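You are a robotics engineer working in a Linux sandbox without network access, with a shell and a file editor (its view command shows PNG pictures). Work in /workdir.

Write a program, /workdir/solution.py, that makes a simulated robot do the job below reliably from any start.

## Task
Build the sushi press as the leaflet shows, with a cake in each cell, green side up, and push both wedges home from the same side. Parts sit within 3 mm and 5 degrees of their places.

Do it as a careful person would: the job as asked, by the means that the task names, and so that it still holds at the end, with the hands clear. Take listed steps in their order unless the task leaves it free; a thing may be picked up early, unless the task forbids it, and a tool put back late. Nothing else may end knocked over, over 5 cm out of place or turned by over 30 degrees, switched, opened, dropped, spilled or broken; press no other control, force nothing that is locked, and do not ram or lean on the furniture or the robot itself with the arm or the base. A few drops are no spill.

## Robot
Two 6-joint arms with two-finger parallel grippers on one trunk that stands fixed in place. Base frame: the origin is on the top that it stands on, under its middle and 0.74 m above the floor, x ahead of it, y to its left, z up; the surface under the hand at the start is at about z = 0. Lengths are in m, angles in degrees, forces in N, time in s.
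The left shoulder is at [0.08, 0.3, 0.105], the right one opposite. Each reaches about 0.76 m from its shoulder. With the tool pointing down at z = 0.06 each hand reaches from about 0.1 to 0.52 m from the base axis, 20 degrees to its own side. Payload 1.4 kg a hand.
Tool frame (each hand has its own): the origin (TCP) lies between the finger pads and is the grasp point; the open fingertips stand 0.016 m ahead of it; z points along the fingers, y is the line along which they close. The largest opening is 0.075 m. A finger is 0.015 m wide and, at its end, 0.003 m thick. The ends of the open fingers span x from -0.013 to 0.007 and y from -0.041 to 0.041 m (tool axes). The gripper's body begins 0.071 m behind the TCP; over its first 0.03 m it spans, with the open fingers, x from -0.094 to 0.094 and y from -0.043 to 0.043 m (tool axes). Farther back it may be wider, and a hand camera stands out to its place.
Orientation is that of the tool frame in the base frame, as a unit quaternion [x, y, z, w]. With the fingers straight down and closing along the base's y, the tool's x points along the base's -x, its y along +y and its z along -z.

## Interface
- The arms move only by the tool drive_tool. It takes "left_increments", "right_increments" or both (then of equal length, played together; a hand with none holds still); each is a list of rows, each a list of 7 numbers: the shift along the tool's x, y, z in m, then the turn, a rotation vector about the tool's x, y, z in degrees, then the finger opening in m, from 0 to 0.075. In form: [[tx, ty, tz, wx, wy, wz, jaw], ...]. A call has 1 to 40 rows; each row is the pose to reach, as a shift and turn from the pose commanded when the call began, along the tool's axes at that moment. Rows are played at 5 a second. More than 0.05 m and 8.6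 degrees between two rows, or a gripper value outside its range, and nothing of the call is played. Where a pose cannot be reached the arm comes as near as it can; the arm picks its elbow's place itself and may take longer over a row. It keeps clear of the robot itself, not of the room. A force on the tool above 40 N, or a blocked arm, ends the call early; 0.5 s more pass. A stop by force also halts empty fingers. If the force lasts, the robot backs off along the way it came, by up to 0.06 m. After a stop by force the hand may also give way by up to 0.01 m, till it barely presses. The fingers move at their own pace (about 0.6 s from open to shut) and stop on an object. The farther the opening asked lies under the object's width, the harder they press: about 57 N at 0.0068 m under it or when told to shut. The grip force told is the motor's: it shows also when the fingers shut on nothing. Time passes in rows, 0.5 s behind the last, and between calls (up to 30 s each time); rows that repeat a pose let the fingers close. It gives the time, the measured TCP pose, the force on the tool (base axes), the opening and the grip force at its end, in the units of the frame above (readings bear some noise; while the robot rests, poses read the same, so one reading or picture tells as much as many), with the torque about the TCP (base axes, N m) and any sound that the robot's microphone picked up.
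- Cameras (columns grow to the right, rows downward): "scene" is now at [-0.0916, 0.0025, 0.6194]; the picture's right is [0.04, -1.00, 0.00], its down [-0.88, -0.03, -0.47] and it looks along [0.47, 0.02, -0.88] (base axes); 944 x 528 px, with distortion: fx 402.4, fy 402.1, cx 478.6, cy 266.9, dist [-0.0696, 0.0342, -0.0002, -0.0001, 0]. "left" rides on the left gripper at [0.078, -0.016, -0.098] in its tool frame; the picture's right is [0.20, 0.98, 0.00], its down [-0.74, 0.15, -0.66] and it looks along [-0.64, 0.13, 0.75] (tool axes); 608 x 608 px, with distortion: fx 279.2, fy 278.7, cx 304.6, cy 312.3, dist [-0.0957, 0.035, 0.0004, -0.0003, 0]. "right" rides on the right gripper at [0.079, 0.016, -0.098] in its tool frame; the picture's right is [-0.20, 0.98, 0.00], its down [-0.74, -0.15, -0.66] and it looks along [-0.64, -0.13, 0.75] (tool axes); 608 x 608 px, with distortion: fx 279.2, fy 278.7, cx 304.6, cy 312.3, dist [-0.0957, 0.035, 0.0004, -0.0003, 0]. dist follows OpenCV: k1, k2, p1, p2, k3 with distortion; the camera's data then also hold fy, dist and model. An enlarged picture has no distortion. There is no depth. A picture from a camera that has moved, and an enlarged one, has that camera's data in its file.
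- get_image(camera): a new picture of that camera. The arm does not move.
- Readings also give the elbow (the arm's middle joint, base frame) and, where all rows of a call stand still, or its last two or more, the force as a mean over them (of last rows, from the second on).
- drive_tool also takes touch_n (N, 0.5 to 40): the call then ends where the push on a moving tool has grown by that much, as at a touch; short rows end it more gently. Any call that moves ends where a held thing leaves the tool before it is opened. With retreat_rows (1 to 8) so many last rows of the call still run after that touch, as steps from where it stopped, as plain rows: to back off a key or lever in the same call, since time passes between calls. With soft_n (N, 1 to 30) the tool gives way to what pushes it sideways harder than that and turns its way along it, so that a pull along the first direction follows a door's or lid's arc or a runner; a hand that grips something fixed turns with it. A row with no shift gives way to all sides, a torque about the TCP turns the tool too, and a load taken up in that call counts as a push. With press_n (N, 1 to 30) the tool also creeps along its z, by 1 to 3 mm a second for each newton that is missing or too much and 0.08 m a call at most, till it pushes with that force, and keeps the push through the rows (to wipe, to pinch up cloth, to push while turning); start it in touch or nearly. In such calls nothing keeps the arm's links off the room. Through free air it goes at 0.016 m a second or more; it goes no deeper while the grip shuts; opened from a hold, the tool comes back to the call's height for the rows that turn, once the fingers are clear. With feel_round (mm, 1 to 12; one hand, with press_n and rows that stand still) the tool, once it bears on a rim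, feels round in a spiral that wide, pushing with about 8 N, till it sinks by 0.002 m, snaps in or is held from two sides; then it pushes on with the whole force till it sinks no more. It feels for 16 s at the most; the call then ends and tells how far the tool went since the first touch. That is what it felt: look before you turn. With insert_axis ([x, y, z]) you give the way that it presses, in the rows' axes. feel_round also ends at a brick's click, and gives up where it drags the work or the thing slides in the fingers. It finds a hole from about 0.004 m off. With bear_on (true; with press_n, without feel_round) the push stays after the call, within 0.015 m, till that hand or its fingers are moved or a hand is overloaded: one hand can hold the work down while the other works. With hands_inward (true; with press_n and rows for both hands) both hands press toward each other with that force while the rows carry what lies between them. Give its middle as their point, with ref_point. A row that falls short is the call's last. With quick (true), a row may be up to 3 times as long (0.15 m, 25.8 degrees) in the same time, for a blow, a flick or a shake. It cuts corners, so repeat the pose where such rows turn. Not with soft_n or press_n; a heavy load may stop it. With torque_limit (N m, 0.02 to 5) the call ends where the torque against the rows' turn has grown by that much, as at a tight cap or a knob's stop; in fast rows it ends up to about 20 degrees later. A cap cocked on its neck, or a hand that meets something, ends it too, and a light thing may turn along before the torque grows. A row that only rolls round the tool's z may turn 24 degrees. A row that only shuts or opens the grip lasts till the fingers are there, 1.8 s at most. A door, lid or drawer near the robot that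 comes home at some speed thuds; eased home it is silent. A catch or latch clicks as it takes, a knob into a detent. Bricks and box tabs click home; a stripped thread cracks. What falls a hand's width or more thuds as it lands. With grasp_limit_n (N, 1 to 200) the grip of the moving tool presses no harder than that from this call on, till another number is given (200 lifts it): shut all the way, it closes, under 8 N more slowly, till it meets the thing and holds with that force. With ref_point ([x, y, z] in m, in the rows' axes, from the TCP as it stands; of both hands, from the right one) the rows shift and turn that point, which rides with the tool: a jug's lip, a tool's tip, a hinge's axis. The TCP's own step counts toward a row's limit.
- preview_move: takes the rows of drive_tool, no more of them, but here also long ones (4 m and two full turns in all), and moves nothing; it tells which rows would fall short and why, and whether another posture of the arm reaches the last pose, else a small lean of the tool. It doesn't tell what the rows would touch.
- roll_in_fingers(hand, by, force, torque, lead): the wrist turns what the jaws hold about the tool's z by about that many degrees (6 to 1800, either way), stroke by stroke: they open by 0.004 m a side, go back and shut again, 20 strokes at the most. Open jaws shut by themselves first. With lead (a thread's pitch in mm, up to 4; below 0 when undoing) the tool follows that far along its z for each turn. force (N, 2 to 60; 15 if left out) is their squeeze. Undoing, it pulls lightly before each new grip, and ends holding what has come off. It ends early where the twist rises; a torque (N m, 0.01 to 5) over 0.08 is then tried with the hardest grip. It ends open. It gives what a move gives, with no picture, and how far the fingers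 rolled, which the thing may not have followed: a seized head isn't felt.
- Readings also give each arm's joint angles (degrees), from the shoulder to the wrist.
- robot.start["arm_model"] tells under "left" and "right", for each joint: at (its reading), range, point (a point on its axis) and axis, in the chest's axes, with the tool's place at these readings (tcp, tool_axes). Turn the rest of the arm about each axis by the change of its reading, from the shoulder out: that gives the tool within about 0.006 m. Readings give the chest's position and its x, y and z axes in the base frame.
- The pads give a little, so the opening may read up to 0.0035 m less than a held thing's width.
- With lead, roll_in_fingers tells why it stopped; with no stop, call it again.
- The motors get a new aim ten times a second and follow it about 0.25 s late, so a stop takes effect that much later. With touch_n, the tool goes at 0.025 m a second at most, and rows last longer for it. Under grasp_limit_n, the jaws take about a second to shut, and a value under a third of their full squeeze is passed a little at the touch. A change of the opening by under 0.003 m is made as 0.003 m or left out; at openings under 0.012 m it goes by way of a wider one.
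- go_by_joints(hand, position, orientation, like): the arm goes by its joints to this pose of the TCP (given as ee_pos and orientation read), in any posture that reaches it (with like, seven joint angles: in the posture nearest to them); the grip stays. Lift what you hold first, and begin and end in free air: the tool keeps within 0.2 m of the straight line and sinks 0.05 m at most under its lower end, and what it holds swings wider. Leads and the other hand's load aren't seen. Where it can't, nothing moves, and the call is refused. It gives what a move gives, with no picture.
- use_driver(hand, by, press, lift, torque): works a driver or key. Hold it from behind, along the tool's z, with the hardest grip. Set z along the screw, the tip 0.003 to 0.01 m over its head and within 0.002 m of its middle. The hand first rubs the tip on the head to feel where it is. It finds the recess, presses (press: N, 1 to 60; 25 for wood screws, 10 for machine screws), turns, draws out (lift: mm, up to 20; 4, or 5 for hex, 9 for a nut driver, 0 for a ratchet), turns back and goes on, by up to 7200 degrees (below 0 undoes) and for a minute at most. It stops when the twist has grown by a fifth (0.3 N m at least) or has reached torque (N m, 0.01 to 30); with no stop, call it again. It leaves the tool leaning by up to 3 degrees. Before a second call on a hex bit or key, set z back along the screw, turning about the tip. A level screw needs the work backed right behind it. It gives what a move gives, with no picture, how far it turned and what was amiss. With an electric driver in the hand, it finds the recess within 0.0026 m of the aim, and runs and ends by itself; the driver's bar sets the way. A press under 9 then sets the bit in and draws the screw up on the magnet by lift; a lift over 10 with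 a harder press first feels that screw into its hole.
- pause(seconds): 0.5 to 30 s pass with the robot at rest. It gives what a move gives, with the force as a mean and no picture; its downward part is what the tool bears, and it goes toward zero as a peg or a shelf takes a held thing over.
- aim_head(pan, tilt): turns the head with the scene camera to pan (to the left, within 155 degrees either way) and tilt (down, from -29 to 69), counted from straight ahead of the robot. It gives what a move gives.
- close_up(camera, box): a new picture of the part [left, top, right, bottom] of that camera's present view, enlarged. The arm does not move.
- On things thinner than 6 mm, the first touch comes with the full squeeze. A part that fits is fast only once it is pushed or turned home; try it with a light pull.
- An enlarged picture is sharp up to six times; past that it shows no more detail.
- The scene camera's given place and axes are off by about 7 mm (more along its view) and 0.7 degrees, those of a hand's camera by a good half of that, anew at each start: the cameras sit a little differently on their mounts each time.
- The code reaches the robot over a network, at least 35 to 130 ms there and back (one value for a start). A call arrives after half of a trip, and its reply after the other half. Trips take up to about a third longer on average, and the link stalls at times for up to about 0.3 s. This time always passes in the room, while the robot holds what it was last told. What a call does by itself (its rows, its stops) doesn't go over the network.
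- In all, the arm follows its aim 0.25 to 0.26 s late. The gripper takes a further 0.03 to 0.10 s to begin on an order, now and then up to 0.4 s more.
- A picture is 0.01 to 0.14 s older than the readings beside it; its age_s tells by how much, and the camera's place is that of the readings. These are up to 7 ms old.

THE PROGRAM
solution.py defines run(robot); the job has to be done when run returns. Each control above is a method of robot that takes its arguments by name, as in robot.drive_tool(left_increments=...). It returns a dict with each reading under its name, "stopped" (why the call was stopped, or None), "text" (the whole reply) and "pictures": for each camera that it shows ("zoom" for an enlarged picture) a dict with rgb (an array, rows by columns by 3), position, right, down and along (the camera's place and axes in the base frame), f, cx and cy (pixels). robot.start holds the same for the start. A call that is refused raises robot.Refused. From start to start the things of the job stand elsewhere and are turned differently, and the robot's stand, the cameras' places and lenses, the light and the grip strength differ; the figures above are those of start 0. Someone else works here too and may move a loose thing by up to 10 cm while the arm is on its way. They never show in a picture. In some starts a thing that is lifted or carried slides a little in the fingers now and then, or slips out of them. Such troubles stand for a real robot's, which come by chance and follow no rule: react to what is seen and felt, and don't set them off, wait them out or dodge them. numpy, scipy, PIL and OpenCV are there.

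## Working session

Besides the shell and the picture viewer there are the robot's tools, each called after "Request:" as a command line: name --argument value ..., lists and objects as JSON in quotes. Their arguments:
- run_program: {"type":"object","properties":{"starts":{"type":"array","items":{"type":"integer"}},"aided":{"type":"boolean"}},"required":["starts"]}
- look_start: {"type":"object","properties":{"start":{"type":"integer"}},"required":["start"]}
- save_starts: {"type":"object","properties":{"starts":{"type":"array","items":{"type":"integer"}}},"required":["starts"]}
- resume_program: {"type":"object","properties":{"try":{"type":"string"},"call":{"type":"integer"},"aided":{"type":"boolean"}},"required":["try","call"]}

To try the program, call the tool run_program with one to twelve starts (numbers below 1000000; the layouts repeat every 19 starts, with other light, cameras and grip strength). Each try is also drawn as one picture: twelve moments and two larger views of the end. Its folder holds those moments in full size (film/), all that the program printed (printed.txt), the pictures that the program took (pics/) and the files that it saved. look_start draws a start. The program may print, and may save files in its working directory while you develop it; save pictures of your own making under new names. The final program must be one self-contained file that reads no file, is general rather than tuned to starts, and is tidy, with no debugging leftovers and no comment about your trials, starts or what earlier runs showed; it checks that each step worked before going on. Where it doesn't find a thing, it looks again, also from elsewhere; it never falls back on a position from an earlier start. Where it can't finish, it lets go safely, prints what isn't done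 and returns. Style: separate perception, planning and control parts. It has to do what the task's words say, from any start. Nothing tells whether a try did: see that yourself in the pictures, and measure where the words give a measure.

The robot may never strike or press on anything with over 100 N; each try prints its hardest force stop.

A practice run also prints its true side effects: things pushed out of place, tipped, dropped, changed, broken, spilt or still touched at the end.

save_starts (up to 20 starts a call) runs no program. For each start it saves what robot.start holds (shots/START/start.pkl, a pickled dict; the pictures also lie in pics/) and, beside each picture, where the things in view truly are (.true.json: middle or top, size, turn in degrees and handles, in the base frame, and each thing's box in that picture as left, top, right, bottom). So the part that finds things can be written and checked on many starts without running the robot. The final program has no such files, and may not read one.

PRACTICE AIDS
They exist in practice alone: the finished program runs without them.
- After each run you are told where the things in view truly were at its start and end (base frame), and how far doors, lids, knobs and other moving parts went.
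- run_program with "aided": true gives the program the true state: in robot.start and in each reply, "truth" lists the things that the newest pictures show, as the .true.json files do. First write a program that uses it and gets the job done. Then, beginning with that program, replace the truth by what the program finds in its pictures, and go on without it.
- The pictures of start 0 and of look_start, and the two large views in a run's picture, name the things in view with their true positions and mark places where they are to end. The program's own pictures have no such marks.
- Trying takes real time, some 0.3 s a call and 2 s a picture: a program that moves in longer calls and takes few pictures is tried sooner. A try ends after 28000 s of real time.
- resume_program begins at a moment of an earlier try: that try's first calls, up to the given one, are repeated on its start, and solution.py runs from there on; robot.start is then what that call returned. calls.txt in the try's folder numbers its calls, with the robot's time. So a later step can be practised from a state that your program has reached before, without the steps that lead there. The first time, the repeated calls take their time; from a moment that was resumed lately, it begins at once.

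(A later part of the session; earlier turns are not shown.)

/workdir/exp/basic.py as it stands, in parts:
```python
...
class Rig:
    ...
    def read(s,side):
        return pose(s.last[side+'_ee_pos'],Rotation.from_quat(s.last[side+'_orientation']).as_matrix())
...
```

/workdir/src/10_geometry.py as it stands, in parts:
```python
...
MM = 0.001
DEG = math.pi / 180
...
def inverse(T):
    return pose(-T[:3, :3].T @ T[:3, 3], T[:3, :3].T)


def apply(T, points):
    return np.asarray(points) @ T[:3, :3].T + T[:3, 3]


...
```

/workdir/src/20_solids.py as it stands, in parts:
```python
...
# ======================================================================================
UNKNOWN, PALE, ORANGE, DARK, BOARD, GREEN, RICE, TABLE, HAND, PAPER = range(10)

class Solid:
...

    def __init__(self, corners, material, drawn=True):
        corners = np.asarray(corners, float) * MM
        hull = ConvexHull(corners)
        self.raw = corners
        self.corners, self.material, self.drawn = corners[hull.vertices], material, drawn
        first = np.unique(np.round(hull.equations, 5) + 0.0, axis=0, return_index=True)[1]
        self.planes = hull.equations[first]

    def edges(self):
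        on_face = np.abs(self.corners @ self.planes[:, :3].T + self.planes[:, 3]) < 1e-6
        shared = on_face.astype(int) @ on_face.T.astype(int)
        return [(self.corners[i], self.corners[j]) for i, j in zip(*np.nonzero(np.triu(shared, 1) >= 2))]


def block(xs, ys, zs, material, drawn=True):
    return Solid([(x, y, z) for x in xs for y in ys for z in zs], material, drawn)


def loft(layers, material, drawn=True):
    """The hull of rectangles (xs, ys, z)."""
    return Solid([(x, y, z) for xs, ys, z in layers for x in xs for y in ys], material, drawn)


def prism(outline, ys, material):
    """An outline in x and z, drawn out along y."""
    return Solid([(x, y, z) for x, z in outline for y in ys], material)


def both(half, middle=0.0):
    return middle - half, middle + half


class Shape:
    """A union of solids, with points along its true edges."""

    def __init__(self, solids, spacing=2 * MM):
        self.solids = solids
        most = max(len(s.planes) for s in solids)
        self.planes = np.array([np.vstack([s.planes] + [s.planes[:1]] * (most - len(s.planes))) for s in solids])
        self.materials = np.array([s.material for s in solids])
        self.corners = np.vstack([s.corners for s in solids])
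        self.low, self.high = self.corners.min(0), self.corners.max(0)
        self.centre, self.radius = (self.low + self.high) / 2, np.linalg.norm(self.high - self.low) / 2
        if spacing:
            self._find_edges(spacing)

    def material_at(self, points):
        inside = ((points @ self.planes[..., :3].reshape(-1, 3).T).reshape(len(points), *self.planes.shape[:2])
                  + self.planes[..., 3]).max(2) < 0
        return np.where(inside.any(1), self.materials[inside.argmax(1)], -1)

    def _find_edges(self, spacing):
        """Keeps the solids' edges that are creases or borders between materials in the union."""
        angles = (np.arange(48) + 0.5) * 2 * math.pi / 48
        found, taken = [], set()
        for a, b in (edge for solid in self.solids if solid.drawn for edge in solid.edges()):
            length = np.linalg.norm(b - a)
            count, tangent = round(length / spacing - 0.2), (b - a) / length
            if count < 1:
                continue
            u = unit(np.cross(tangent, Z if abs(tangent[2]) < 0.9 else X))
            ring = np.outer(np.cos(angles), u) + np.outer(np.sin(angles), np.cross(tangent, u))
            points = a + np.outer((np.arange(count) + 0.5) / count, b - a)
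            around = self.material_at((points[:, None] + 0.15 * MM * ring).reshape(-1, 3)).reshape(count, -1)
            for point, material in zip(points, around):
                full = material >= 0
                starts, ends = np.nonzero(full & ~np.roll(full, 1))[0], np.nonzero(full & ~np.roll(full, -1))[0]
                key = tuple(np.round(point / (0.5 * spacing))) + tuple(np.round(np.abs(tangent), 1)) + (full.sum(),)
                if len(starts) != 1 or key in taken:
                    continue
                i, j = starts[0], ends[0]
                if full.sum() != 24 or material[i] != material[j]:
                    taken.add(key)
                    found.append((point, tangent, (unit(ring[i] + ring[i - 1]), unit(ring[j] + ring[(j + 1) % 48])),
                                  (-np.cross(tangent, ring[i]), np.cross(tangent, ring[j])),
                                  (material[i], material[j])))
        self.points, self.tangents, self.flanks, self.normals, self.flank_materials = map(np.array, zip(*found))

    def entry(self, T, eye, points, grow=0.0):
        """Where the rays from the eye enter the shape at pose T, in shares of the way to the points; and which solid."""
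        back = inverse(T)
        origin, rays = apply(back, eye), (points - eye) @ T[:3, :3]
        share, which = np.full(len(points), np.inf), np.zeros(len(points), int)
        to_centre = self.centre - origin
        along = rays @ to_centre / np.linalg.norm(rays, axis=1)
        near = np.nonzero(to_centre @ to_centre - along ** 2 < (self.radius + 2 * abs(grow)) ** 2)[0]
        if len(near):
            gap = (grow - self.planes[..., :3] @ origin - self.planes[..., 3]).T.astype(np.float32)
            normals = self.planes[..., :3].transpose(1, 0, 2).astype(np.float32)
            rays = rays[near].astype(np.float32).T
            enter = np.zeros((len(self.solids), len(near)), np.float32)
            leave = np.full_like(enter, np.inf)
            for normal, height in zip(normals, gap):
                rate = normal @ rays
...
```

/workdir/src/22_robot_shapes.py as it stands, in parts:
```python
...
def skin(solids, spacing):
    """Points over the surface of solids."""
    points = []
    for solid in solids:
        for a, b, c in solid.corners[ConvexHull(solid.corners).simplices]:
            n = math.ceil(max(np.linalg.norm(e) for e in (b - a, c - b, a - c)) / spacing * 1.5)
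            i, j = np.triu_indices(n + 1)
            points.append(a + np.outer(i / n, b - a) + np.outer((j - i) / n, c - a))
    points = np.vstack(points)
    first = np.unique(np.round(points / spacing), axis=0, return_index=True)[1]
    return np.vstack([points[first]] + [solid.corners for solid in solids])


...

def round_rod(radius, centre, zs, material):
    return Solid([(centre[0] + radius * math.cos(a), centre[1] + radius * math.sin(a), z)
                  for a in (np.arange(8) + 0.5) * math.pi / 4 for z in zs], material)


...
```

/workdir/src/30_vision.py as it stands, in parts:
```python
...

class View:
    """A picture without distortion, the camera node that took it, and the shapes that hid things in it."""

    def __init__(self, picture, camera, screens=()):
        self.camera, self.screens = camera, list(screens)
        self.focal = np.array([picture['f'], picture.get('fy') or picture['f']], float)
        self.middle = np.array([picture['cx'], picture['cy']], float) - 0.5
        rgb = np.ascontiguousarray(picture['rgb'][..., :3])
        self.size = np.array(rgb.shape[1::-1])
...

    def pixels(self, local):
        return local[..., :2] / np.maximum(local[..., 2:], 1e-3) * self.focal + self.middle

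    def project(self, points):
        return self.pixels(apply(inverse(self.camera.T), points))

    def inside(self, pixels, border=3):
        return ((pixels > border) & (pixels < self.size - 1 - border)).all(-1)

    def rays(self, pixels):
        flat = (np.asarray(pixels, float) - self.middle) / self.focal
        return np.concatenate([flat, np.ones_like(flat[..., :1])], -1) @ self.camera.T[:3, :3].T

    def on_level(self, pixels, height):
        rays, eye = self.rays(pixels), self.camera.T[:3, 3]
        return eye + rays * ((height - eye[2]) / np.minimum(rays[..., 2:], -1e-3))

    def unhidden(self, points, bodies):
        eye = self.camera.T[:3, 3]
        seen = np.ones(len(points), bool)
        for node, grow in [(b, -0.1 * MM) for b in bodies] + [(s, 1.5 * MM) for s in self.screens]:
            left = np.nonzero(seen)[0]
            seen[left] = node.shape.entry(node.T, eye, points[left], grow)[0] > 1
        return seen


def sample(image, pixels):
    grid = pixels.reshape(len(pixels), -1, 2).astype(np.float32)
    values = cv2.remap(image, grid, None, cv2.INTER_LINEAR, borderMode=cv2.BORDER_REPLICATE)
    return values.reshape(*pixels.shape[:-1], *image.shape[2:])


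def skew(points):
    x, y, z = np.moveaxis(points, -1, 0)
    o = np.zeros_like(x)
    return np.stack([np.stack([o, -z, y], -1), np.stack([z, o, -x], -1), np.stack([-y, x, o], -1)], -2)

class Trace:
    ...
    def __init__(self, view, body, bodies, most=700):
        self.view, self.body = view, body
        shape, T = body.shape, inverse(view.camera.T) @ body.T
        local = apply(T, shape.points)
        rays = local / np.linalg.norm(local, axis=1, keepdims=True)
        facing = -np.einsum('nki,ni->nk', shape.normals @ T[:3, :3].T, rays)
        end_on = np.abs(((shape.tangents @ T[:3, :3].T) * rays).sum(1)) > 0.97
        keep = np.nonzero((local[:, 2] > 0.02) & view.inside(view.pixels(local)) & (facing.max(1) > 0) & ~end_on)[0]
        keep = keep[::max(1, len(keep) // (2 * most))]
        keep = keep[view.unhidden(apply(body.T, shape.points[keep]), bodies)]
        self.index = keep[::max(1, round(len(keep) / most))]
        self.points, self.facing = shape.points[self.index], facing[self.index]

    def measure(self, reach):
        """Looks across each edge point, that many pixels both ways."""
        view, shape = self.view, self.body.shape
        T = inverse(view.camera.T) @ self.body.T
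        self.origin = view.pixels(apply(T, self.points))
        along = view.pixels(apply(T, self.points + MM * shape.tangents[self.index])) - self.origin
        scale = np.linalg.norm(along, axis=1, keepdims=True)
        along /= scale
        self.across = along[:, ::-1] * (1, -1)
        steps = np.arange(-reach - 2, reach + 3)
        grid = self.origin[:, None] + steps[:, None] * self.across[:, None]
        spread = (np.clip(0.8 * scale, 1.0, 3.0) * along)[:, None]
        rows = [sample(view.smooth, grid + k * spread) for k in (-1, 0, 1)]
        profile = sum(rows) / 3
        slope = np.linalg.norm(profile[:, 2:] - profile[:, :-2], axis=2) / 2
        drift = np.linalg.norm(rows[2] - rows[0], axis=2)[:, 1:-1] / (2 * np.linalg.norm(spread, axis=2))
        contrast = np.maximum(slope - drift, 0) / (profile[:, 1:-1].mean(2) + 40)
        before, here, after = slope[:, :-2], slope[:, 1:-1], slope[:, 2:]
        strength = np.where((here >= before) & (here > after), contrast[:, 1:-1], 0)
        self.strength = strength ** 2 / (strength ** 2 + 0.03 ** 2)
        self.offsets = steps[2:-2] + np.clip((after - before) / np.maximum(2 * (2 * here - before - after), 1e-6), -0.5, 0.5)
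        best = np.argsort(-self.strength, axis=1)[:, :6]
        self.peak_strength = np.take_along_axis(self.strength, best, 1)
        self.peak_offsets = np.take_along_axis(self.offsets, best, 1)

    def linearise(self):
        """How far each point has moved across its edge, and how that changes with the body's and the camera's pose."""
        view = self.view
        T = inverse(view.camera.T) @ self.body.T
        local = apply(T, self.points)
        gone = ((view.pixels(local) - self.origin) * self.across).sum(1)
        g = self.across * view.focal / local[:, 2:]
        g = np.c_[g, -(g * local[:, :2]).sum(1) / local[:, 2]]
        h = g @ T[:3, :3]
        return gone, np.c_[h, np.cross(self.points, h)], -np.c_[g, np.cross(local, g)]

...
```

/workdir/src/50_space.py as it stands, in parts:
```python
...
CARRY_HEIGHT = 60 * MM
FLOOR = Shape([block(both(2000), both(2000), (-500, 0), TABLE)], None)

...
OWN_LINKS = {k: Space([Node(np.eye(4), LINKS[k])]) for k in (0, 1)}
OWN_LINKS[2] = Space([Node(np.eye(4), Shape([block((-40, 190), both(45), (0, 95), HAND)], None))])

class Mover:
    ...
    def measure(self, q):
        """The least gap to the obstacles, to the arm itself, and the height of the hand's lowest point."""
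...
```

View /workdir/dev/a.png

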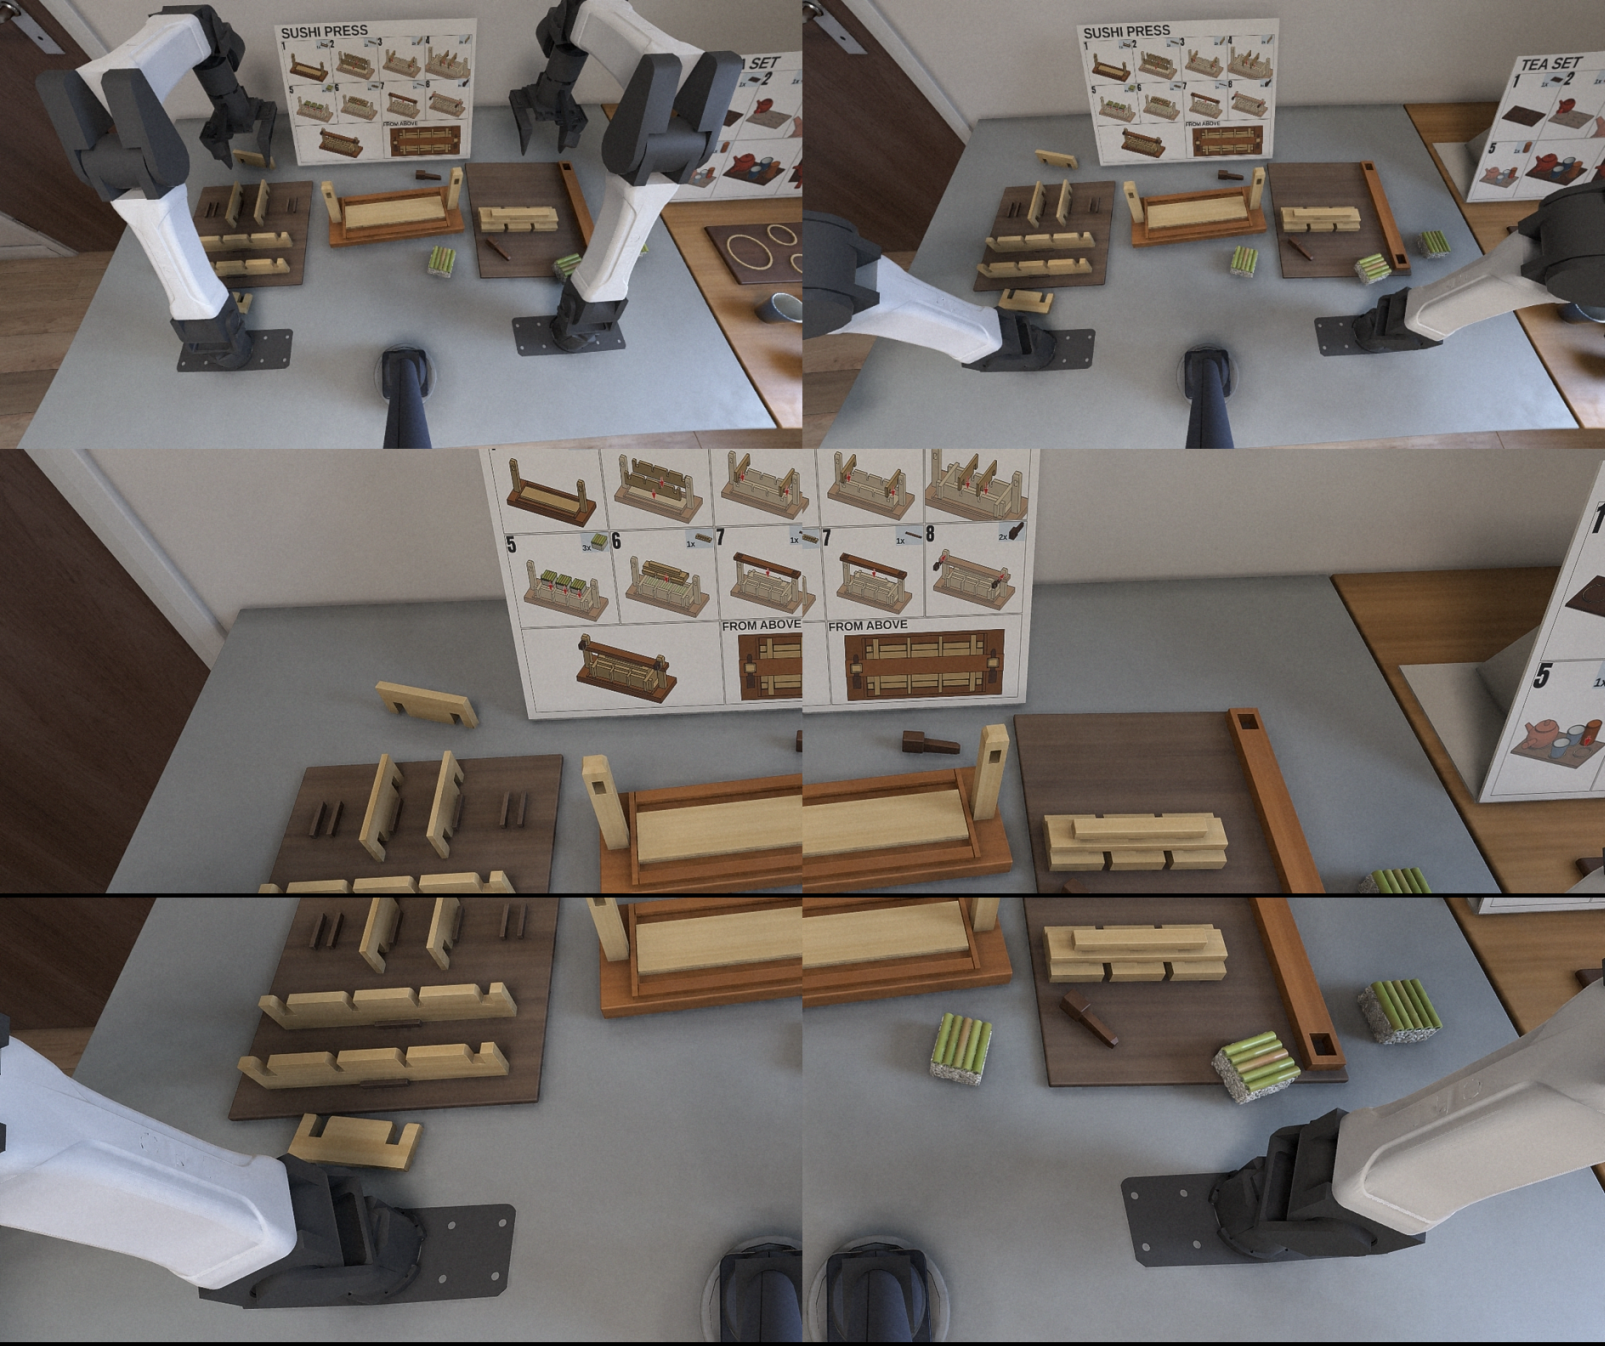

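```bash
cd /workdir && cat > dev/c2.py <<'E'
import pickle,numpy as np,cv2
np.set_printoptions(precision=2,suppress=True,linewidth=200)
D=pickle.load(open('dev/col.pkl','rb'))
N='UNKNOWN PALE ORANGE DARK BOARD GREEN RICE TABLE'.split()
F=[];L=[];I=[]
rng=np.random.default_rng(0)
for i,d in enumerate(D):
    rgb=d['rgb'].astype(np.float32); lab=d['lab']
    if (lab==7).sum()<300: continue
    w=np.median(rgb[lab==7],0); l=np.log((rgb+4)/(w+4))
    f=np.stack([l[...,0]-l[...,1],l[...,1]-l[...,2],l[...,1]],-1)
    for m in range(1,8):
        x=f[lab==m]
        if len(x): x=x[rng.choice(len(x),min(len(x),400),replace=False)]; F.append(x);L.append(np.full(len(x),m));I.append(np.full(len(x),i))
F,L,I=map(np.concatenate,(F,L,I)); pickle.dump((F,L,I),open('dev/feat.pkl','wb'))
col={1:(0,200,255),2:(0,80,255),3:(255,0,255),4:(255,0,0),5:(0,200,0),6:(255,255,0),7:(160,160,160)}
im=np.zeros((600,1500,3),np.uint8)
for i in rng.permutation(len(F))[:60000]:
    a,b,c=F[i]
    for o,(u,v) in enumerate(((a,b),(a,c/2+.5),(b,c/2+.5))):
        x=int(o*500+100+u*400);y=int(450-v*450)
        if 0<=x<1500 and 0<=y<600: im[y,x]=col[L[i]]
cv2.imwrite('dev/a.png',im)
for m in range(1,8):
    x=F[L==m]; print(N[m],len(x),np.percentile(x,[2,16,50,84,98],axis=0).T.round(2).tolist())
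E
python3 dev/c2.py
```

```text
PALE 22400 [[0.09, 0.14, 0.16, 0.2, 0.26], [0.21, 0.26, 0.3, 0.35, 0.44], [-0.9, -0.4, 0.07, 0.3, 0.51]]
ORANGE 20574 [[0.17, 0.34, 0.4, 0.44, 0.5], [0.11, 0.35, 0.43, 0.51, 0.66], [-1.31, -1.03, -0.5, -0.27, -0.0]]
DARK 4242 [[0.15, 0.23, 0.29, 0.39, 0.48], [0.01, 0.14, 0.22, 0.34, 0.51], [-1.91, -1.48, -0.86, -0.62, -0.36]]
BOARD 22400 [[0.1, 0.15, 0.19, 0.21, 0.27], [0.04, 0.1, 0.14, 0.18, 0.29], [-1.48, -0.94, -0.58, -0.37, -0.18]]
GREEN 8614 [[-0.09, -0.05, -0.01, 0.05, 0.16], [0.17, 0.36, 0.49, 0.6, 0.73], [-0.64, -0.2, 0.01, 0.2, 0.37]]
RICE 2950 [[-0.03, 0.02, 0.04, 0.11, 0.17], [-0.0, 0.02, 0.06, 0.15, 0.25], [-1.08, -0.68, -0.27, 0.06, 0.32]]
TABLE 22400 [[-0.05, -0.01, 0.0, 0.01, 0.06], [-0.04, -0.01, -0.0, 0.02, 0.07], [-0.47, -0.16, -0.0, 0.1, 0.25]]
```

View /workdir/dev/a.png

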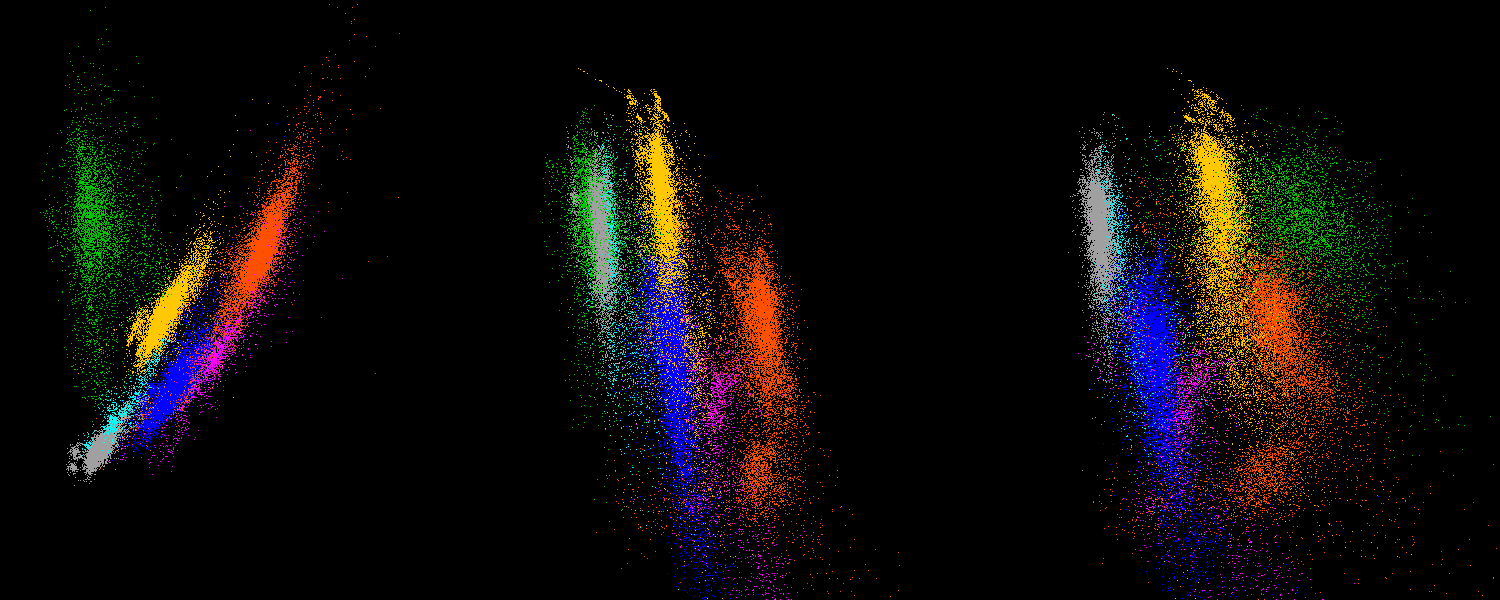

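```bash
cd /workdir && cat > dev/c3.py <<'E'
import pickle,numpy as np,cv2
np.set_printoptions(precision=2,suppress=True,linewidth=200)
log=pickle.load(open('runs/008_start6/log.pkl','rb')); ents=[e for e in log if e['kind']=='pic']
for raw,z in zip(ents[::2],ents[1::2]):
    p,q=[list(e['r']['pictures'].values())[0] for e in (raw,z)]
    g=np.stack(np.meshgrid(np.arange(0,608,8),np.arange(0,608,8)),-1).reshape(-1,2)
    d=np.outer((g[:,0]-q['cx'])/q['f'],q['right'])+np.outer((g[:,1]-q['cy'])/q['f'],q['down'])+q['along']
    x=d@p['right']/(d@p['along']);y=d@p['down']/(d@p['along']);r2=x*x+y*y;f=1+p['dist'][0]*r2+p['dist'][1]*r2*r2
    u=np.clip(np.c_[p['cx']+p['f']*x*f,p['cy']+p['f']*y*f],0,607).astype(int)
    a=p['rgb'][u[:,1],u[:,0]].astype(float);b=q['rgb'][g[:,1],g[:,0]].astype(float)
    print(raw['cam'],z['tag'],np.median(b/(a+.1),0),'mean raw',p['rgb'].reshape(-1,3).mean(0),'hand',p['rgb'][540:600,280:360].reshape(-1,3).mean(0))
F,L,I=pickle.load(open('dev/feat.pkl','rb'))
from scipy.stats import multivariate_t
M={}
for m in range(1,8):
    x=F[L==m].astype(float); w=np.ones(len(x))
    for it in range(30):
        mu=np.average(x,0,w); C=((x-mu).T*w)@(x-mu)/len(x); d=np.einsum('ni,ij,nj->n',x-mu,np.linalg.inv(C),x-mu); w=(4+3)/(4+d)
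    M[m]=mu,C; s=np.sqrt(np.diag(C)); print(m,mu.round(3).tolist(),s.round(3).tolist(),(C/np.outer(s,s))[[0,0,1],[1,2,2]].round(2).tolist())
ll=np.stack([multivariate_t(*M[m],df=4).logpdf(F) for m in range(1,8)],1).argmax(1)+1
print(np.array([[np.mean(ll[L==a]==b) for b in range(1,8)] for a in range(1,8)]))
E
python3 dev/c3.py
```

```text
right wedge [0.96 0.96 0.96] mean raw [152.03 148.74 140.  ] hand [40.77 43.75 44.55]
right wedge [0.94 0.95 0.95] mean raw [148.43 147.6  141.12] hand [60.79 66.23 72.04]
right wedge [1.03 1.03 1.03] mean raw [129.91 129.96 124.56] hand [ 83.24  93.62 105.47]
right wedge [1.03 1.03 1.03] mean raw [138.6  138.9  134.05] hand [43.87 48.34 52.28]
right cake [0.95 0.95 0.95] mean raw [140.98 143.97 142.14] hand [56.38 61.72 67.69]
right cake [1.04 1.04 1.03] mean raw [142.3  147.04 146.21] hand [70.12 77.26 85.3 ]
right cake [1.07 1.07 1.07] mean raw [137.65 141.56 139.93] hand [77.07 85.82 95.71]
right lid [1.02 1.02 1.02] mean raw [139.48 131.56 117.88] hand [39.75 42.68 44.3 ]
right lid [1.1 1.1 1.1] mean raw [117.59 114.   106.87] hand [37.77 40.59 43.56]
right lid [0.9 0.9 0.9] mean raw [145.57 137.78 124.21] hand [51.04 52.05 51.42]
right lid [0.99 0.99 0.99] mean raw [137.61 133.67 125.65] hand [37.82 38.74 38.52]
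right bar [0.98 0.98 0.98] mean raw [137.77 134.96 126.54] hand [47.29 51.34 54.68]
right bar [0.91 0.91 0.91] mean raw [130.54 128.11 122.13] hand [39.71 39.87 38.73]
right bar [1.01 1.02 1.02] mean raw [116.55 111.07 103.79] hand [39.37 40.44 40.66]
right base [0.94 0.94 0.94] mean raw [145.13 142.48 134.54] hand [75.73 83.86 92.91]
right base [0.89 0.89 0.88] mean raw [149.31 146.2  137.6 ] hand [71.62 78.58 86.22]
right base [1.02 1.02 1.02] mean raw [144.47 141.28 131.75] hand [33.65 34.88 34.86]
right base [0.95 0.95 0.95] mean raw [143.88 139.97 130.08] hand [38.8  38.71 37.19]
left long [0.93 0.93 0.92] mean raw [120.47 111.8  104.08] hand [49.9  49.52 50.32]
left end [0.94 0.94 0.94] mean raw [124.94 119.67 114.95] hand [51.57 50.72 50.7 ]
left div [0.94 0.94 0.93] mean raw [113.67 105.16  99.29] hand [64.26 63.95 65.72]
left board [1.1  1.1  1.11] mean raw [99.27 91.84 86.71] hand [48.18 47.75 49.55]
1 [0.16, 0.297, 0.05] [0.027, 0.038, 0.269] [0.84, -0.65, -0.49]
2 [0.4, 0.439, -0.527] [0.044, 0.075, 0.272] [0.87, -0.22, -0.2]
3 [0.294, 0.221, -0.905] [0.062, 0.087, 0.327] [0.91, -0.61, -0.63]
4 [0.182, 0.14, -0.606] [0.028, 0.039, 0.239] [0.82, -0.53, -0.53]
5 [-0.006, 0.492, 0.015] [0.046, 0.102, 0.175] [-0.23, -0.29, -0.37]
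6 [0.045, 0.067, -0.227] [0.037, 0.051, 0.303] [0.91, -0.65, -0.71]
7 [-0.0, -0.0, -0.005] [0.012, 0.013, 0.112] [0.67, -0.45, -0.4]
[[0.97 0.   0.   0.01 0.01 0.01 0.  ]
 [0.01 0.85 0.1  0.03 0.   0.   0.  ]
 [0.   0.03 0.86 0.1  0.   0.   0.  ]
 [0.01 0.   0.06 0.9  0.   0.03 0.  ]
 [0.03 0.   0.   0.   0.96 0.01 0.  ]
 [0.02 0.   0.   0.02 0.   0.85 0.11]
 [0.   0.   0.   0.   0.   0.13 0.87]]
```

```bash
cd /workdir && cat runs/008_start6/pics/004_right.json runs/008_start6/pics/005_zoom.json; echo; ls runs/009_start0/pics/*.json | tr '\n' ' '; cat $(ls runs/009_start0/pics/*zoom.json | tail -1); cat $(ls runs/009_start0/pics/*_scene.json | tail -1); python3 - <<'E'
import pickle
log=pickle.load(open('/workdir/runs/009_start0/log.pkl','rb'))
e=[e for e in log if e['kind']=='move'][-1]; print({k:v for k,v in e['r'].items() if k not in('truth',)})
e=[e for e in log if e['kind']=='pic'][-1]; print({k:v for k,v in e['r']['pictures']['zoom'].items() if k!='rgb'})
E
```

```text
{"position": [0.1458, -0.0608, 0.064], "right": [0.4704, 0.8465, 0.2496], "down": [-0.3009, -0.1121, 0.947], "along": [0.8297, -0.5205, 0.202], "f": 279.2, "cx": 304.6, "cy": 312.3, "fy": 278.7, "dist": [-0.0957, 0.035, 0.0004, -0.0003, 0], "model": "radial", "age_s": 0.015}{"position": [0.1458, -0.0608, 0.064], "right": [0.4704, 0.8465, 0.2496], "down": [-0.3009, -0.1121, 0.947], "along": [0.8296, -0.5205, 0.202], "f": 803.0, "cx": 448.5, "cy": 880.2, "age_s": 0.042}
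runs/009_start0/pics/000_left.json runs/009_start0/pics/000_right.json runs/009_start0/pics/000_scene.json runs/009_start0/pics/002_scene.json runs/009_start0/pics/003_zoom.json runs/009_start0/pics/004_zoom.json runs/009_start0/pics/005_zoom.json runs/009_start0/pics/006_zoom.json runs/009_start0/pics/013_scene.json runs/009_start0/pics/014_zoom.json runs/009_start0/pics/015_zoom.json runs/009_start0/pics/016_zoom.json runs/009_start0/pics/017_zoom.json {"position": [-0.0868, -0.0039, 0.6241], "right": [-0.0532, -0.9986, 0.0], "down": [-0.8465, 0.0451, -0.5304], "along": [0.5297, -0.0282, -0.8477], "f": 905.8, "cx": 94.1, "cy": 85.8, "age_s": 0.116}{"position": [-0.0868, -0.0039, 0.6241], "right": [-0.0532, -0.9986, 0.0], "down": [-0.8465, 0.0451, -0.5304], "along": [0.5297, -0.0282, -0.8477], "f": 402.4, "cx": 478.6, "cy": 266.9, "fy": 402.1, "dist": [-0.0696, 0.0342, -0.0002, -0.0001, 0], "model": "radial", "age_s": 0.114}{'stopped': None, 'time_s': 18.6, 'left_ee_pos': [-0.0528, 0.5468, 0.1417], 'left_orientation': [0.843, -0.537, -0.037, -0.024], 'left_contact_force': [-1.3, 0.5, 0.6], 'left_moment': [-0.02, 0.01, 0.02], 'left_gripper_width': 0.0751, 'left_gripper_force': 0.1, 'left_joint angles': [-114.6, 4.9, 0.0, 95.0, 75.0, 90.0, 0.4], 'left_elbow': [0.0421, 0.339, 0.3679], 'right_ee_pos': [0.1708, -0.0286, 0.1189], 'right_orientation': [-0.446, 0.895, 0.001, 0.002], 'right_contact_force': [0.3, 0.0, 0.2], 'right_moment': [-0.01, -0.05, 0.04], 'right_gripper_width': 0.0751, 'right_gripper_force': 0.1, 'right_joint angles': [65.9, 13.7, 0.0, 90.6, 75.5, 90.0, 12.9], 'right_elbow': [0.094, -0.2251, 0.3619], "right joints allow a turn about the tool's z of": [110.0, -140.0], 'chest position': [-0.0001, -0.0002, 0.105], 'chest axes': [[1.0, 0.0, 0.0], [0.0, 1.0, 0.0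], [0.0, 0.0, 1.0]], 'head pan, tilt': [-3.0, 58.0], 'pictures': {}}
{'position': array([-0.0868, -0.0039,  0.6241]), 'right': array([-0.0532, -0.9986,  0.    ]), 'down': array([-0.8465,  0.0451, -0.5304]), 'along': array([ 0.5297, -0.0282, -0.8477]), 'f': 905.8, 'cx': 94.1, 'cy': 85.8, 'age_s': 0.116}
```

```bash
cd /workdir && mkdir -p old && cp -r src old/src_v0 && python3 - <<'E'
s=open('src/20_solids.py').read()
s=s.replace("UNKNOWN, PALE, ORANGE, DARK, BOARD, GREEN, RICE, TABLE, HAND, PAPER = range(10)","OTHER, PALE, ORANGE, DARK, BOARD, GREEN, RICE, TABLE = range(8)")
s=s.replace("        self.raw = corners\n","")
s=s.replace("def __init__(self, corners, material, drawn=True):","def __init__(self, corners, material=OTHER):")
s=s.replace("self.corners, self.material, self.drawn = corners[hull.vertices], material, drawn","self.corners, self.material, self.facets = corners[hull.vertices], material, corners[hull.simplices]\n        self.facet_normals = hull.equations[:, :3]")
s=s.replace("def block(xs, ys, zs, material, drawn=True):","def block(xs, ys, zs, material=OTHER):").replace("for z in zs], material, drawn)","for z in zs], material)")
s=s.replace("def loft(layers, material, drawn=True):","def loft(layers, material=OTHER):").replace("for y in ys], material, drawn)","for y in ys], material)")
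s=s.replace("def prism(outline, ys, material):","def prism(outline, ys, material=OTHER):")
s=s.replace("for solid in self.solids if solid.drawn for edge","for solid in self.solids for edge")
s=s.replace('''    """A union of solids, with points along its true edges."""

    def __init__(self, solids, spacing=2 * MM):''','''    """A union of solids. Given a spacing, it gets points along its true edges and over its faces."""

    def __init__(self, solids, spacing=None):''')
s=s.replace("            self._find_edges(spacing)\n","            self._find_edges(spacing)\n            self._find_faces()\n")
s=s.replace('''        self.points, self.tangents, self.flanks, self.normals, self.flank_materials = map(np.array, zip(*found))
''','''        self.points, self.tangents, self.flanks, self.normals, self.flank_materials = map(np.array, zip(*found))
        self.blunt = (self.normals[:, 0] * self.normals[:, 1]).sum(1) > math.cos(55 * DEG)
        self.blunt &= self.flank_materials[:, 0] == self.flank_materials[:, 1]
        self.convex = (self.normals[:, 0] * self.flanks[:, 1]).sum(1) < -0.1

    def _find_faces(self, count=400):
        """Scatters points evenly over the outside of the union."""
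        rng = np.random.default_rng(0)
        facets = np.concatenate([s.facets for s in self.solids])
        normals = np.concatenate([s.facet_normals for s in self.solids])
        areas = np.linalg.norm(np.cross(facets[:, 1] - facets[:, 0], facets[:, 2] - facets[:, 0]), axis=1)
        which = rng.choice(len(facets), count, p=areas / areas.sum())
        points = np.einsum('nk,nki->ni', rng.dirichlet(np.ones(3), count), facets[which])
        outside = self.material_at(points + 0.3 * MM * normals[which]) < 0
        self.face_points, self.face_normals = points[outside], normals[which][outside]
        self.face_materials = self.material_at(self.face_points - 0.1 * MM * self.face_normals).clip(0)
''')
open('src/20_solids.py','w').write(s)
s=open('src/22_robot_shapes.py').read()
s=s.replace(", HAND)",")").replace(", None)",")").replace("zs, material):","zs):").replace("for z in zs], material)","for z in zs])")
s=s.replace("solid.corners[ConvexHull(solid.corners).simplices]","solid.facets")
open('src/22_robot_shapes.py','w').write(s)
s=open('src/24_shapes.py').read()
s=s.replace('''    stalks = [(-22.5, 22), (22.5, 22), (-22.5, 26.5), (22.5, 26.5), (-19.5, 29.5), (19.5, 29.5)]
    return [block(both(22.5), both(25), (0, 22), RICE), prism(stalks, both(24.5), GREEN)]''','''    section = ((4.5, 21.5), (4.5, 27.2), (1.8, 29.8))
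    stalks = [prism([(x + s * half, z) for half, z in section for s in (-1, 1)], both(24.5), GREEN) for x in range(-18, 19, 9)]
    return [block(both(22.5), both(25), (0, 21.5), RICE)] + stalks''')
for k in ('LONG_NOTCHES, True))','CROSS_NOTCHES, False))','cake_solids())','lid_solids())','bar_solids())'):
    s=s.replace("Shape(wall_solids(206, 10, 44, "+k,"Shape(wall_solids(206, 10, 44, "+k[:-1]+", 2 * MM)") if 'LONG' in k else s
s=s.replace("CROSS_NOTCHES, False))","CROSS_NOTCHES, False), 2 * MM)").replace("Shape(cake_solids())","Shape(cake_solids(), 2 * MM)").replace("Shape(lid_solids())","Shape(lid_solids(), 2 * MM)").replace("Shape(bar_solids())","Shape(bar_solids(), 2 * MM)")
open('src/24_shapes.py','w').write(s)
s=open('src/50_space.py').read()
s=s.replace(", TABLE)], None)",")])").replace(", HAND)], None)",")])")
open('src/50_space.py','w').write(s)

s=open('src/30_vision.py').read()
a=s.index('class View:'); b=s.index('    def pixels(self, local):')
s=s[:a]+'''# Colour of each material against the table's: mean, deviation and correlations of log(R/G), log(G/B) and log(G).
COLOURS = {PALE: ((0.16, 0.30, 0.05), (0.027, 0.038, 0.27), (0.84, -0.65, -0.49)),
           ORANGE: ((0.40, 0.44, -0.53), (0.05, 0.08, 0.27), (0.87, -0.22, -0.2)),
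           DARK: ((0.29, 0.22, -0.9), (0.062, 0.087, 0.33), (0.91, -0.61, -0.63)),
           BOARD: ((0.18, 0.14, -0.61), (0.028, 0.039, 0.24), (0.82, -0.53, -0.53)),
           GREEN: ((0.0, 0.49, 0.02), (0.046, 0.1, 0.18), (-0.23, -0.29, -0.37)),
           RICE: ((0.045, 0.067, -0.1), (0.037, 0.051, 0.3), (0.91, -0.65, -0.71)),
           TABLE: ((0.0, 0.0, -0.05), (0.018, 0.02, 0.17), (0.67, -0.45, -0.4))}
MISTAKEN_FOR = {OTHER: dict.fromkeys(range(8), 1.0), PALE: {RICE: 0.3}, ORANGE: {DARK: 0.7, BOARD: 0.4},
                DARK: {ORANGE: 0.6, BOARD: 0.6, OTHER: 0.4}, BOARD: {DARK: 0.6, RICE: 0.4}, GREEN: {PALE: 0.4},
                RICE: {TABLE: 0.9, OTHER: 0.5}, TABLE: {RICE: 0.9}}
LIKENESS = np.array([[1.0 if a == b else MISTAKEN_FOR[a].get(b, 0.0) for b in range(8)] for a in range(8)], np.float32)


def material_chances(rgb, white):
    """For each pixel, the chance of each material."""
    logs = np.log((rgb + 4) / (white + 4)).astype(np.float32)
    features = logs @ np.array([[1, 0, 0], [-1, 1, 1], [0, -1, 0]], np.float32)
    density = np.full(rgb.shape[:2] + (8,), 2.0, np.float32)
    for material, (mean, deviation, (a, b, c)) in COLOURS.items():
        covariance = np.outer(deviation, deviation) * [[1, a, b], [a, 1, c], [b, c, 1]] + np.diag([0.01, 0.01, 0.1]) ** 2
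        root = np.linalg.inv(np.linalg.cholesky(covariance))
        squares = (((features - np.float32(mean)) @ root.T.astype(np.float32)) ** 2).sum(-1)
        density[..., material] = np.linalg.det(root) * (1 + squares / 4) ** -3.5
    return density / density.sum(-1, keepdims=True)


class View:
    """An enlarged picture, the camera node that took it, and the parts of the robot that hid things in it."""

    def __init__(self, picture, camera, screens=(), slack=1.5 * MM):
        self.camera, self.screens, self.slack = camera, list(screens), slack
        self.focal = np.full(2, float(picture['f']))
        self.middle = np.array([picture['cx'], picture['cy']], float) - 0.5
        self.rgb = np.ascontiguousarray(picture['rgb'][..., :3])
        self.size = np.array(self.rgb.shape[1::-1])
        self.smooth = cv2.GaussianBlur(self.rgb.astype(np.float32), (0, 0), 0.7)
        self.coarse = cv2.GaussianBlur(self.smooth, (0, 0), 0.8)[::2, ::2]
        self.chances = self.likeness = None

    def table_colour(self):
        """The colour of the table: the least warm of the larger areas in front of the robot. None if too little shows."""
        rows, columns = np.indices(self.coarse.shape[:2])
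        spots = self.on_level(2 * np.stack([columns, rows], -1), 0.0)
        near = (np.abs(spots[..., 0] - 0.27) < 0.2) & (np.abs(spots[..., 1]) < 0.4) & ~self.covered([], 10 * MM)
        colours = self.coarse[near & (self.coarse[..., 1] > 50)]
        if len(colours) < 2000:
            return None
        warmth = np.log(colours[:, 0] / np.maximum(colours[:, 2], 1))
        return np.median(colours[warmth < np.percentile(warmth, 10) + 0.12], axis=0)

    def classify(self, white):
        self.chances = material_chances(self.coarse, white)
        self.likeness = self.chances @ LIKENESS.T

    def look_up(self, layers, pixels, which):
        columns = np.clip((pixels[..., 0] * 0.5 + 0.5).astype(int), 0, layers.shape[1] - 1)
        rows = np.clip((pixels[..., 1] * 0.5 + 0.5).astype(int), 0, layers.shape[0] - 1)
        return layers[rows, columns, which]

    def covered(self, bodies, margin):
        """The coarse pixels that the robot or these bodies cover."""
        mask, back = np.zeros(self.coarse.shape[:2], np.uint8), inverse(self.camera.T)
        for node, grow in [(b, margin) for b in bodies] + [(s, margin + self.slack) for s in self.screens]:
            for solid in node.shape.solids:
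                local = apply(back @ node.T, solid.corners)
                if local[:, 2].max() > 0.02:
                    local[:, 2] = np.maximum(local[:, 2], 0.02)
                    outline = cv2.convexHull(np.clip(self.pixels(local) / 2, -2e4, 2e4).round().astype(np.int32))
                    cv2.fillConvexPoly(mask, outline, 1)
                    cv2.polylines(mask, [outline], True, 1, int(np.clip(grow * self.focal[0] / local[:, 2].mean(), 1, 100)))
        return mask > 0

'''+s[b:]
s=s.replace("[(s, 1.5 * MM) for s in self.screens]","[(s, self.slack) for s in self.screens]")
s=s.replace('''        return seen


def sample''','''        return seen

    def materials_toward(self, points, bodies):
        """The material of the first body that each ray through the points meets."""
        nearest, materials = np.full(len(points), np.inf), np.full(len(points), TABLE)
        for body in bodies:
            share, which = body.shape.entry(body.T, self.camera.T[:3, 3], points)
            materials = np.where(share < nearest, body.shape.materials[which], materials)
            nearest = np.minimum(share, nearest)
        return materials


def sample''')
a=s.index('        keep = np.nonzero((local[:, 2] > 0.02)'); b=s.index('    def measure(self, reach):')
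s=s[:a]+'''        shown = (facing.max(1) > 0) & ~end_on & ~(shape.blunt & (facing.min(1) > 0))
        keep = np.nonzero((local[:, 2] > 0.02) & view.inside(view.pixels(local)) & shown)[0]
        keep = keep[::max(1, len(keep) // (2 * most))]
        keep = keep[view.unhidden(apply(body.T, shape.points[keep]), bodies)]
        self.index = keep[::max(1, round(len(keep) / most))]
        self.points, self.facing = shape.points[self.index], facing[self.index]
        if len(self.index):
            self._expect(bodies)

    def _frame(self):
        """Each point's pixel, the edge's direction there and its pixels to the mm."""
        view, T = self.view, inverse(self.view.camera.T) @ self.body.T
        origin = view.pixels(apply(T, self.points))
        along = view.pixels(apply(T, self.points + MM * self.body.shape.tangents[self.index])) - origin
        scale = np.linalg.norm(along, axis=1, keepdims=True)
        return origin, along / scale, scale

    def _expect(self, bodies):
        """What should show on the inner and on the outer side of each point."""
        view, shape, rows = self.view, self.body.shape, np.arange(len(self.index))
        origin, along, _ = self._frame()
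        front, across = self.facing.argmax(1), along[:, ::-1] * (1, -1)
        inward = view.project(apply(self.body.T, self.points + MM * shape.flanks[self.index, front])) - origin
        self.inward = np.sign((inward * across).sum(1))
        self.inner = shape.flank_materials[self.index][rows, front]
        beside = view.camera.T[:3, 3] + view.rays(origin - 3 * self.inward[:, None] * across)
        self.alike = view.materials_toward(beside, bodies) == self.inner

    def _colour_weights(self, grid):
        """How well the colours on both sides of each place across the edge suit it."""
        step, material = 3 * self.inward[:, None, None] * self.across[:, None], self.inner[:, None]
        inner = self.view.look_up(self.view.likeness, grid + step, material)
        outer = np.where(self.alike[:, None], self.view.look_up(self.view.likeness, grid - step, material),
                         1 - 0.85 * self.view.look_up(self.view.chances, grid - step, material))
        return 0.15 + 0.85 * inner * outer

'''+s[b:]
a=s.index('        view, shape = self.view, self.body.shape\n        T = inverse(view.camera.T) @ self.body.T\n        self.origin'); b=s.index('        self.across = along')
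s=s[:a]+"        view = self.view\n        self.origin, along, scale = self._frame()\n"+s[b:]
s=s.replace("self.strength = strength ** 2 / (strength ** 2 + 0.03 ** 2)","self.strength = strength ** 2 / (strength ** 2 + 0.025 ** 2) * self._colour_weights(grid[:, 2:-2])")
s=s.replace("        spread = (np.clip(0.8 * scale, 1.0, 3.0) * along)[:, None]\n        rows = [sample(view.smooth, grid + k * spread) for k in (-1, 0, 1)]","        aside = (np.clip(0.8 * scale, 1.0, 3.0) * along)[:, None]\n        rows = [sample(view.smooth, grid + k * aside) for k in (-1, 0, 1)]").replace("np.linalg.norm(spread, axis=2)","np.linalg.norm(aside, axis=2)")
open('src/30_vision.py','w').write(s)
E
grep -n "Shape(" src/24_shapes.py
```

```text
68:SHAPES = {'base': Shape(base_solids(), 2.5 * MM),
69:          'long wall': Shape(wall_solids(206, 10, 44, LONG_NOTCHES, True), 2 * MM),
70:          'end wall': Shape(wall_solids(100, 10, 38, CROSS_NOTCHES, False), 2 * MM),
71:          'divider': Shape(wall_solids(100, 6, 38, CROSS_NOTCHES, False), 2 * MM),
72:          'cake': Shape(cake_solids(), 2 * MM),
73:          'lid': Shape(lid_solids(), 2 * MM),
74:          'bar': Shape(bar_solids(), 2 * MM),
75:          'wedge': Shape(wedge_solids(), 1 * MM),
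76:          'mould board': Shape([block(both(130), both(130), (0, BOARD_TOP), BOARD)], 5 * MM),
77:          'cake board': Shape([block(both(130), both(150), (0, BOARD_TOP), BOARD)], 5 * MM)}
```

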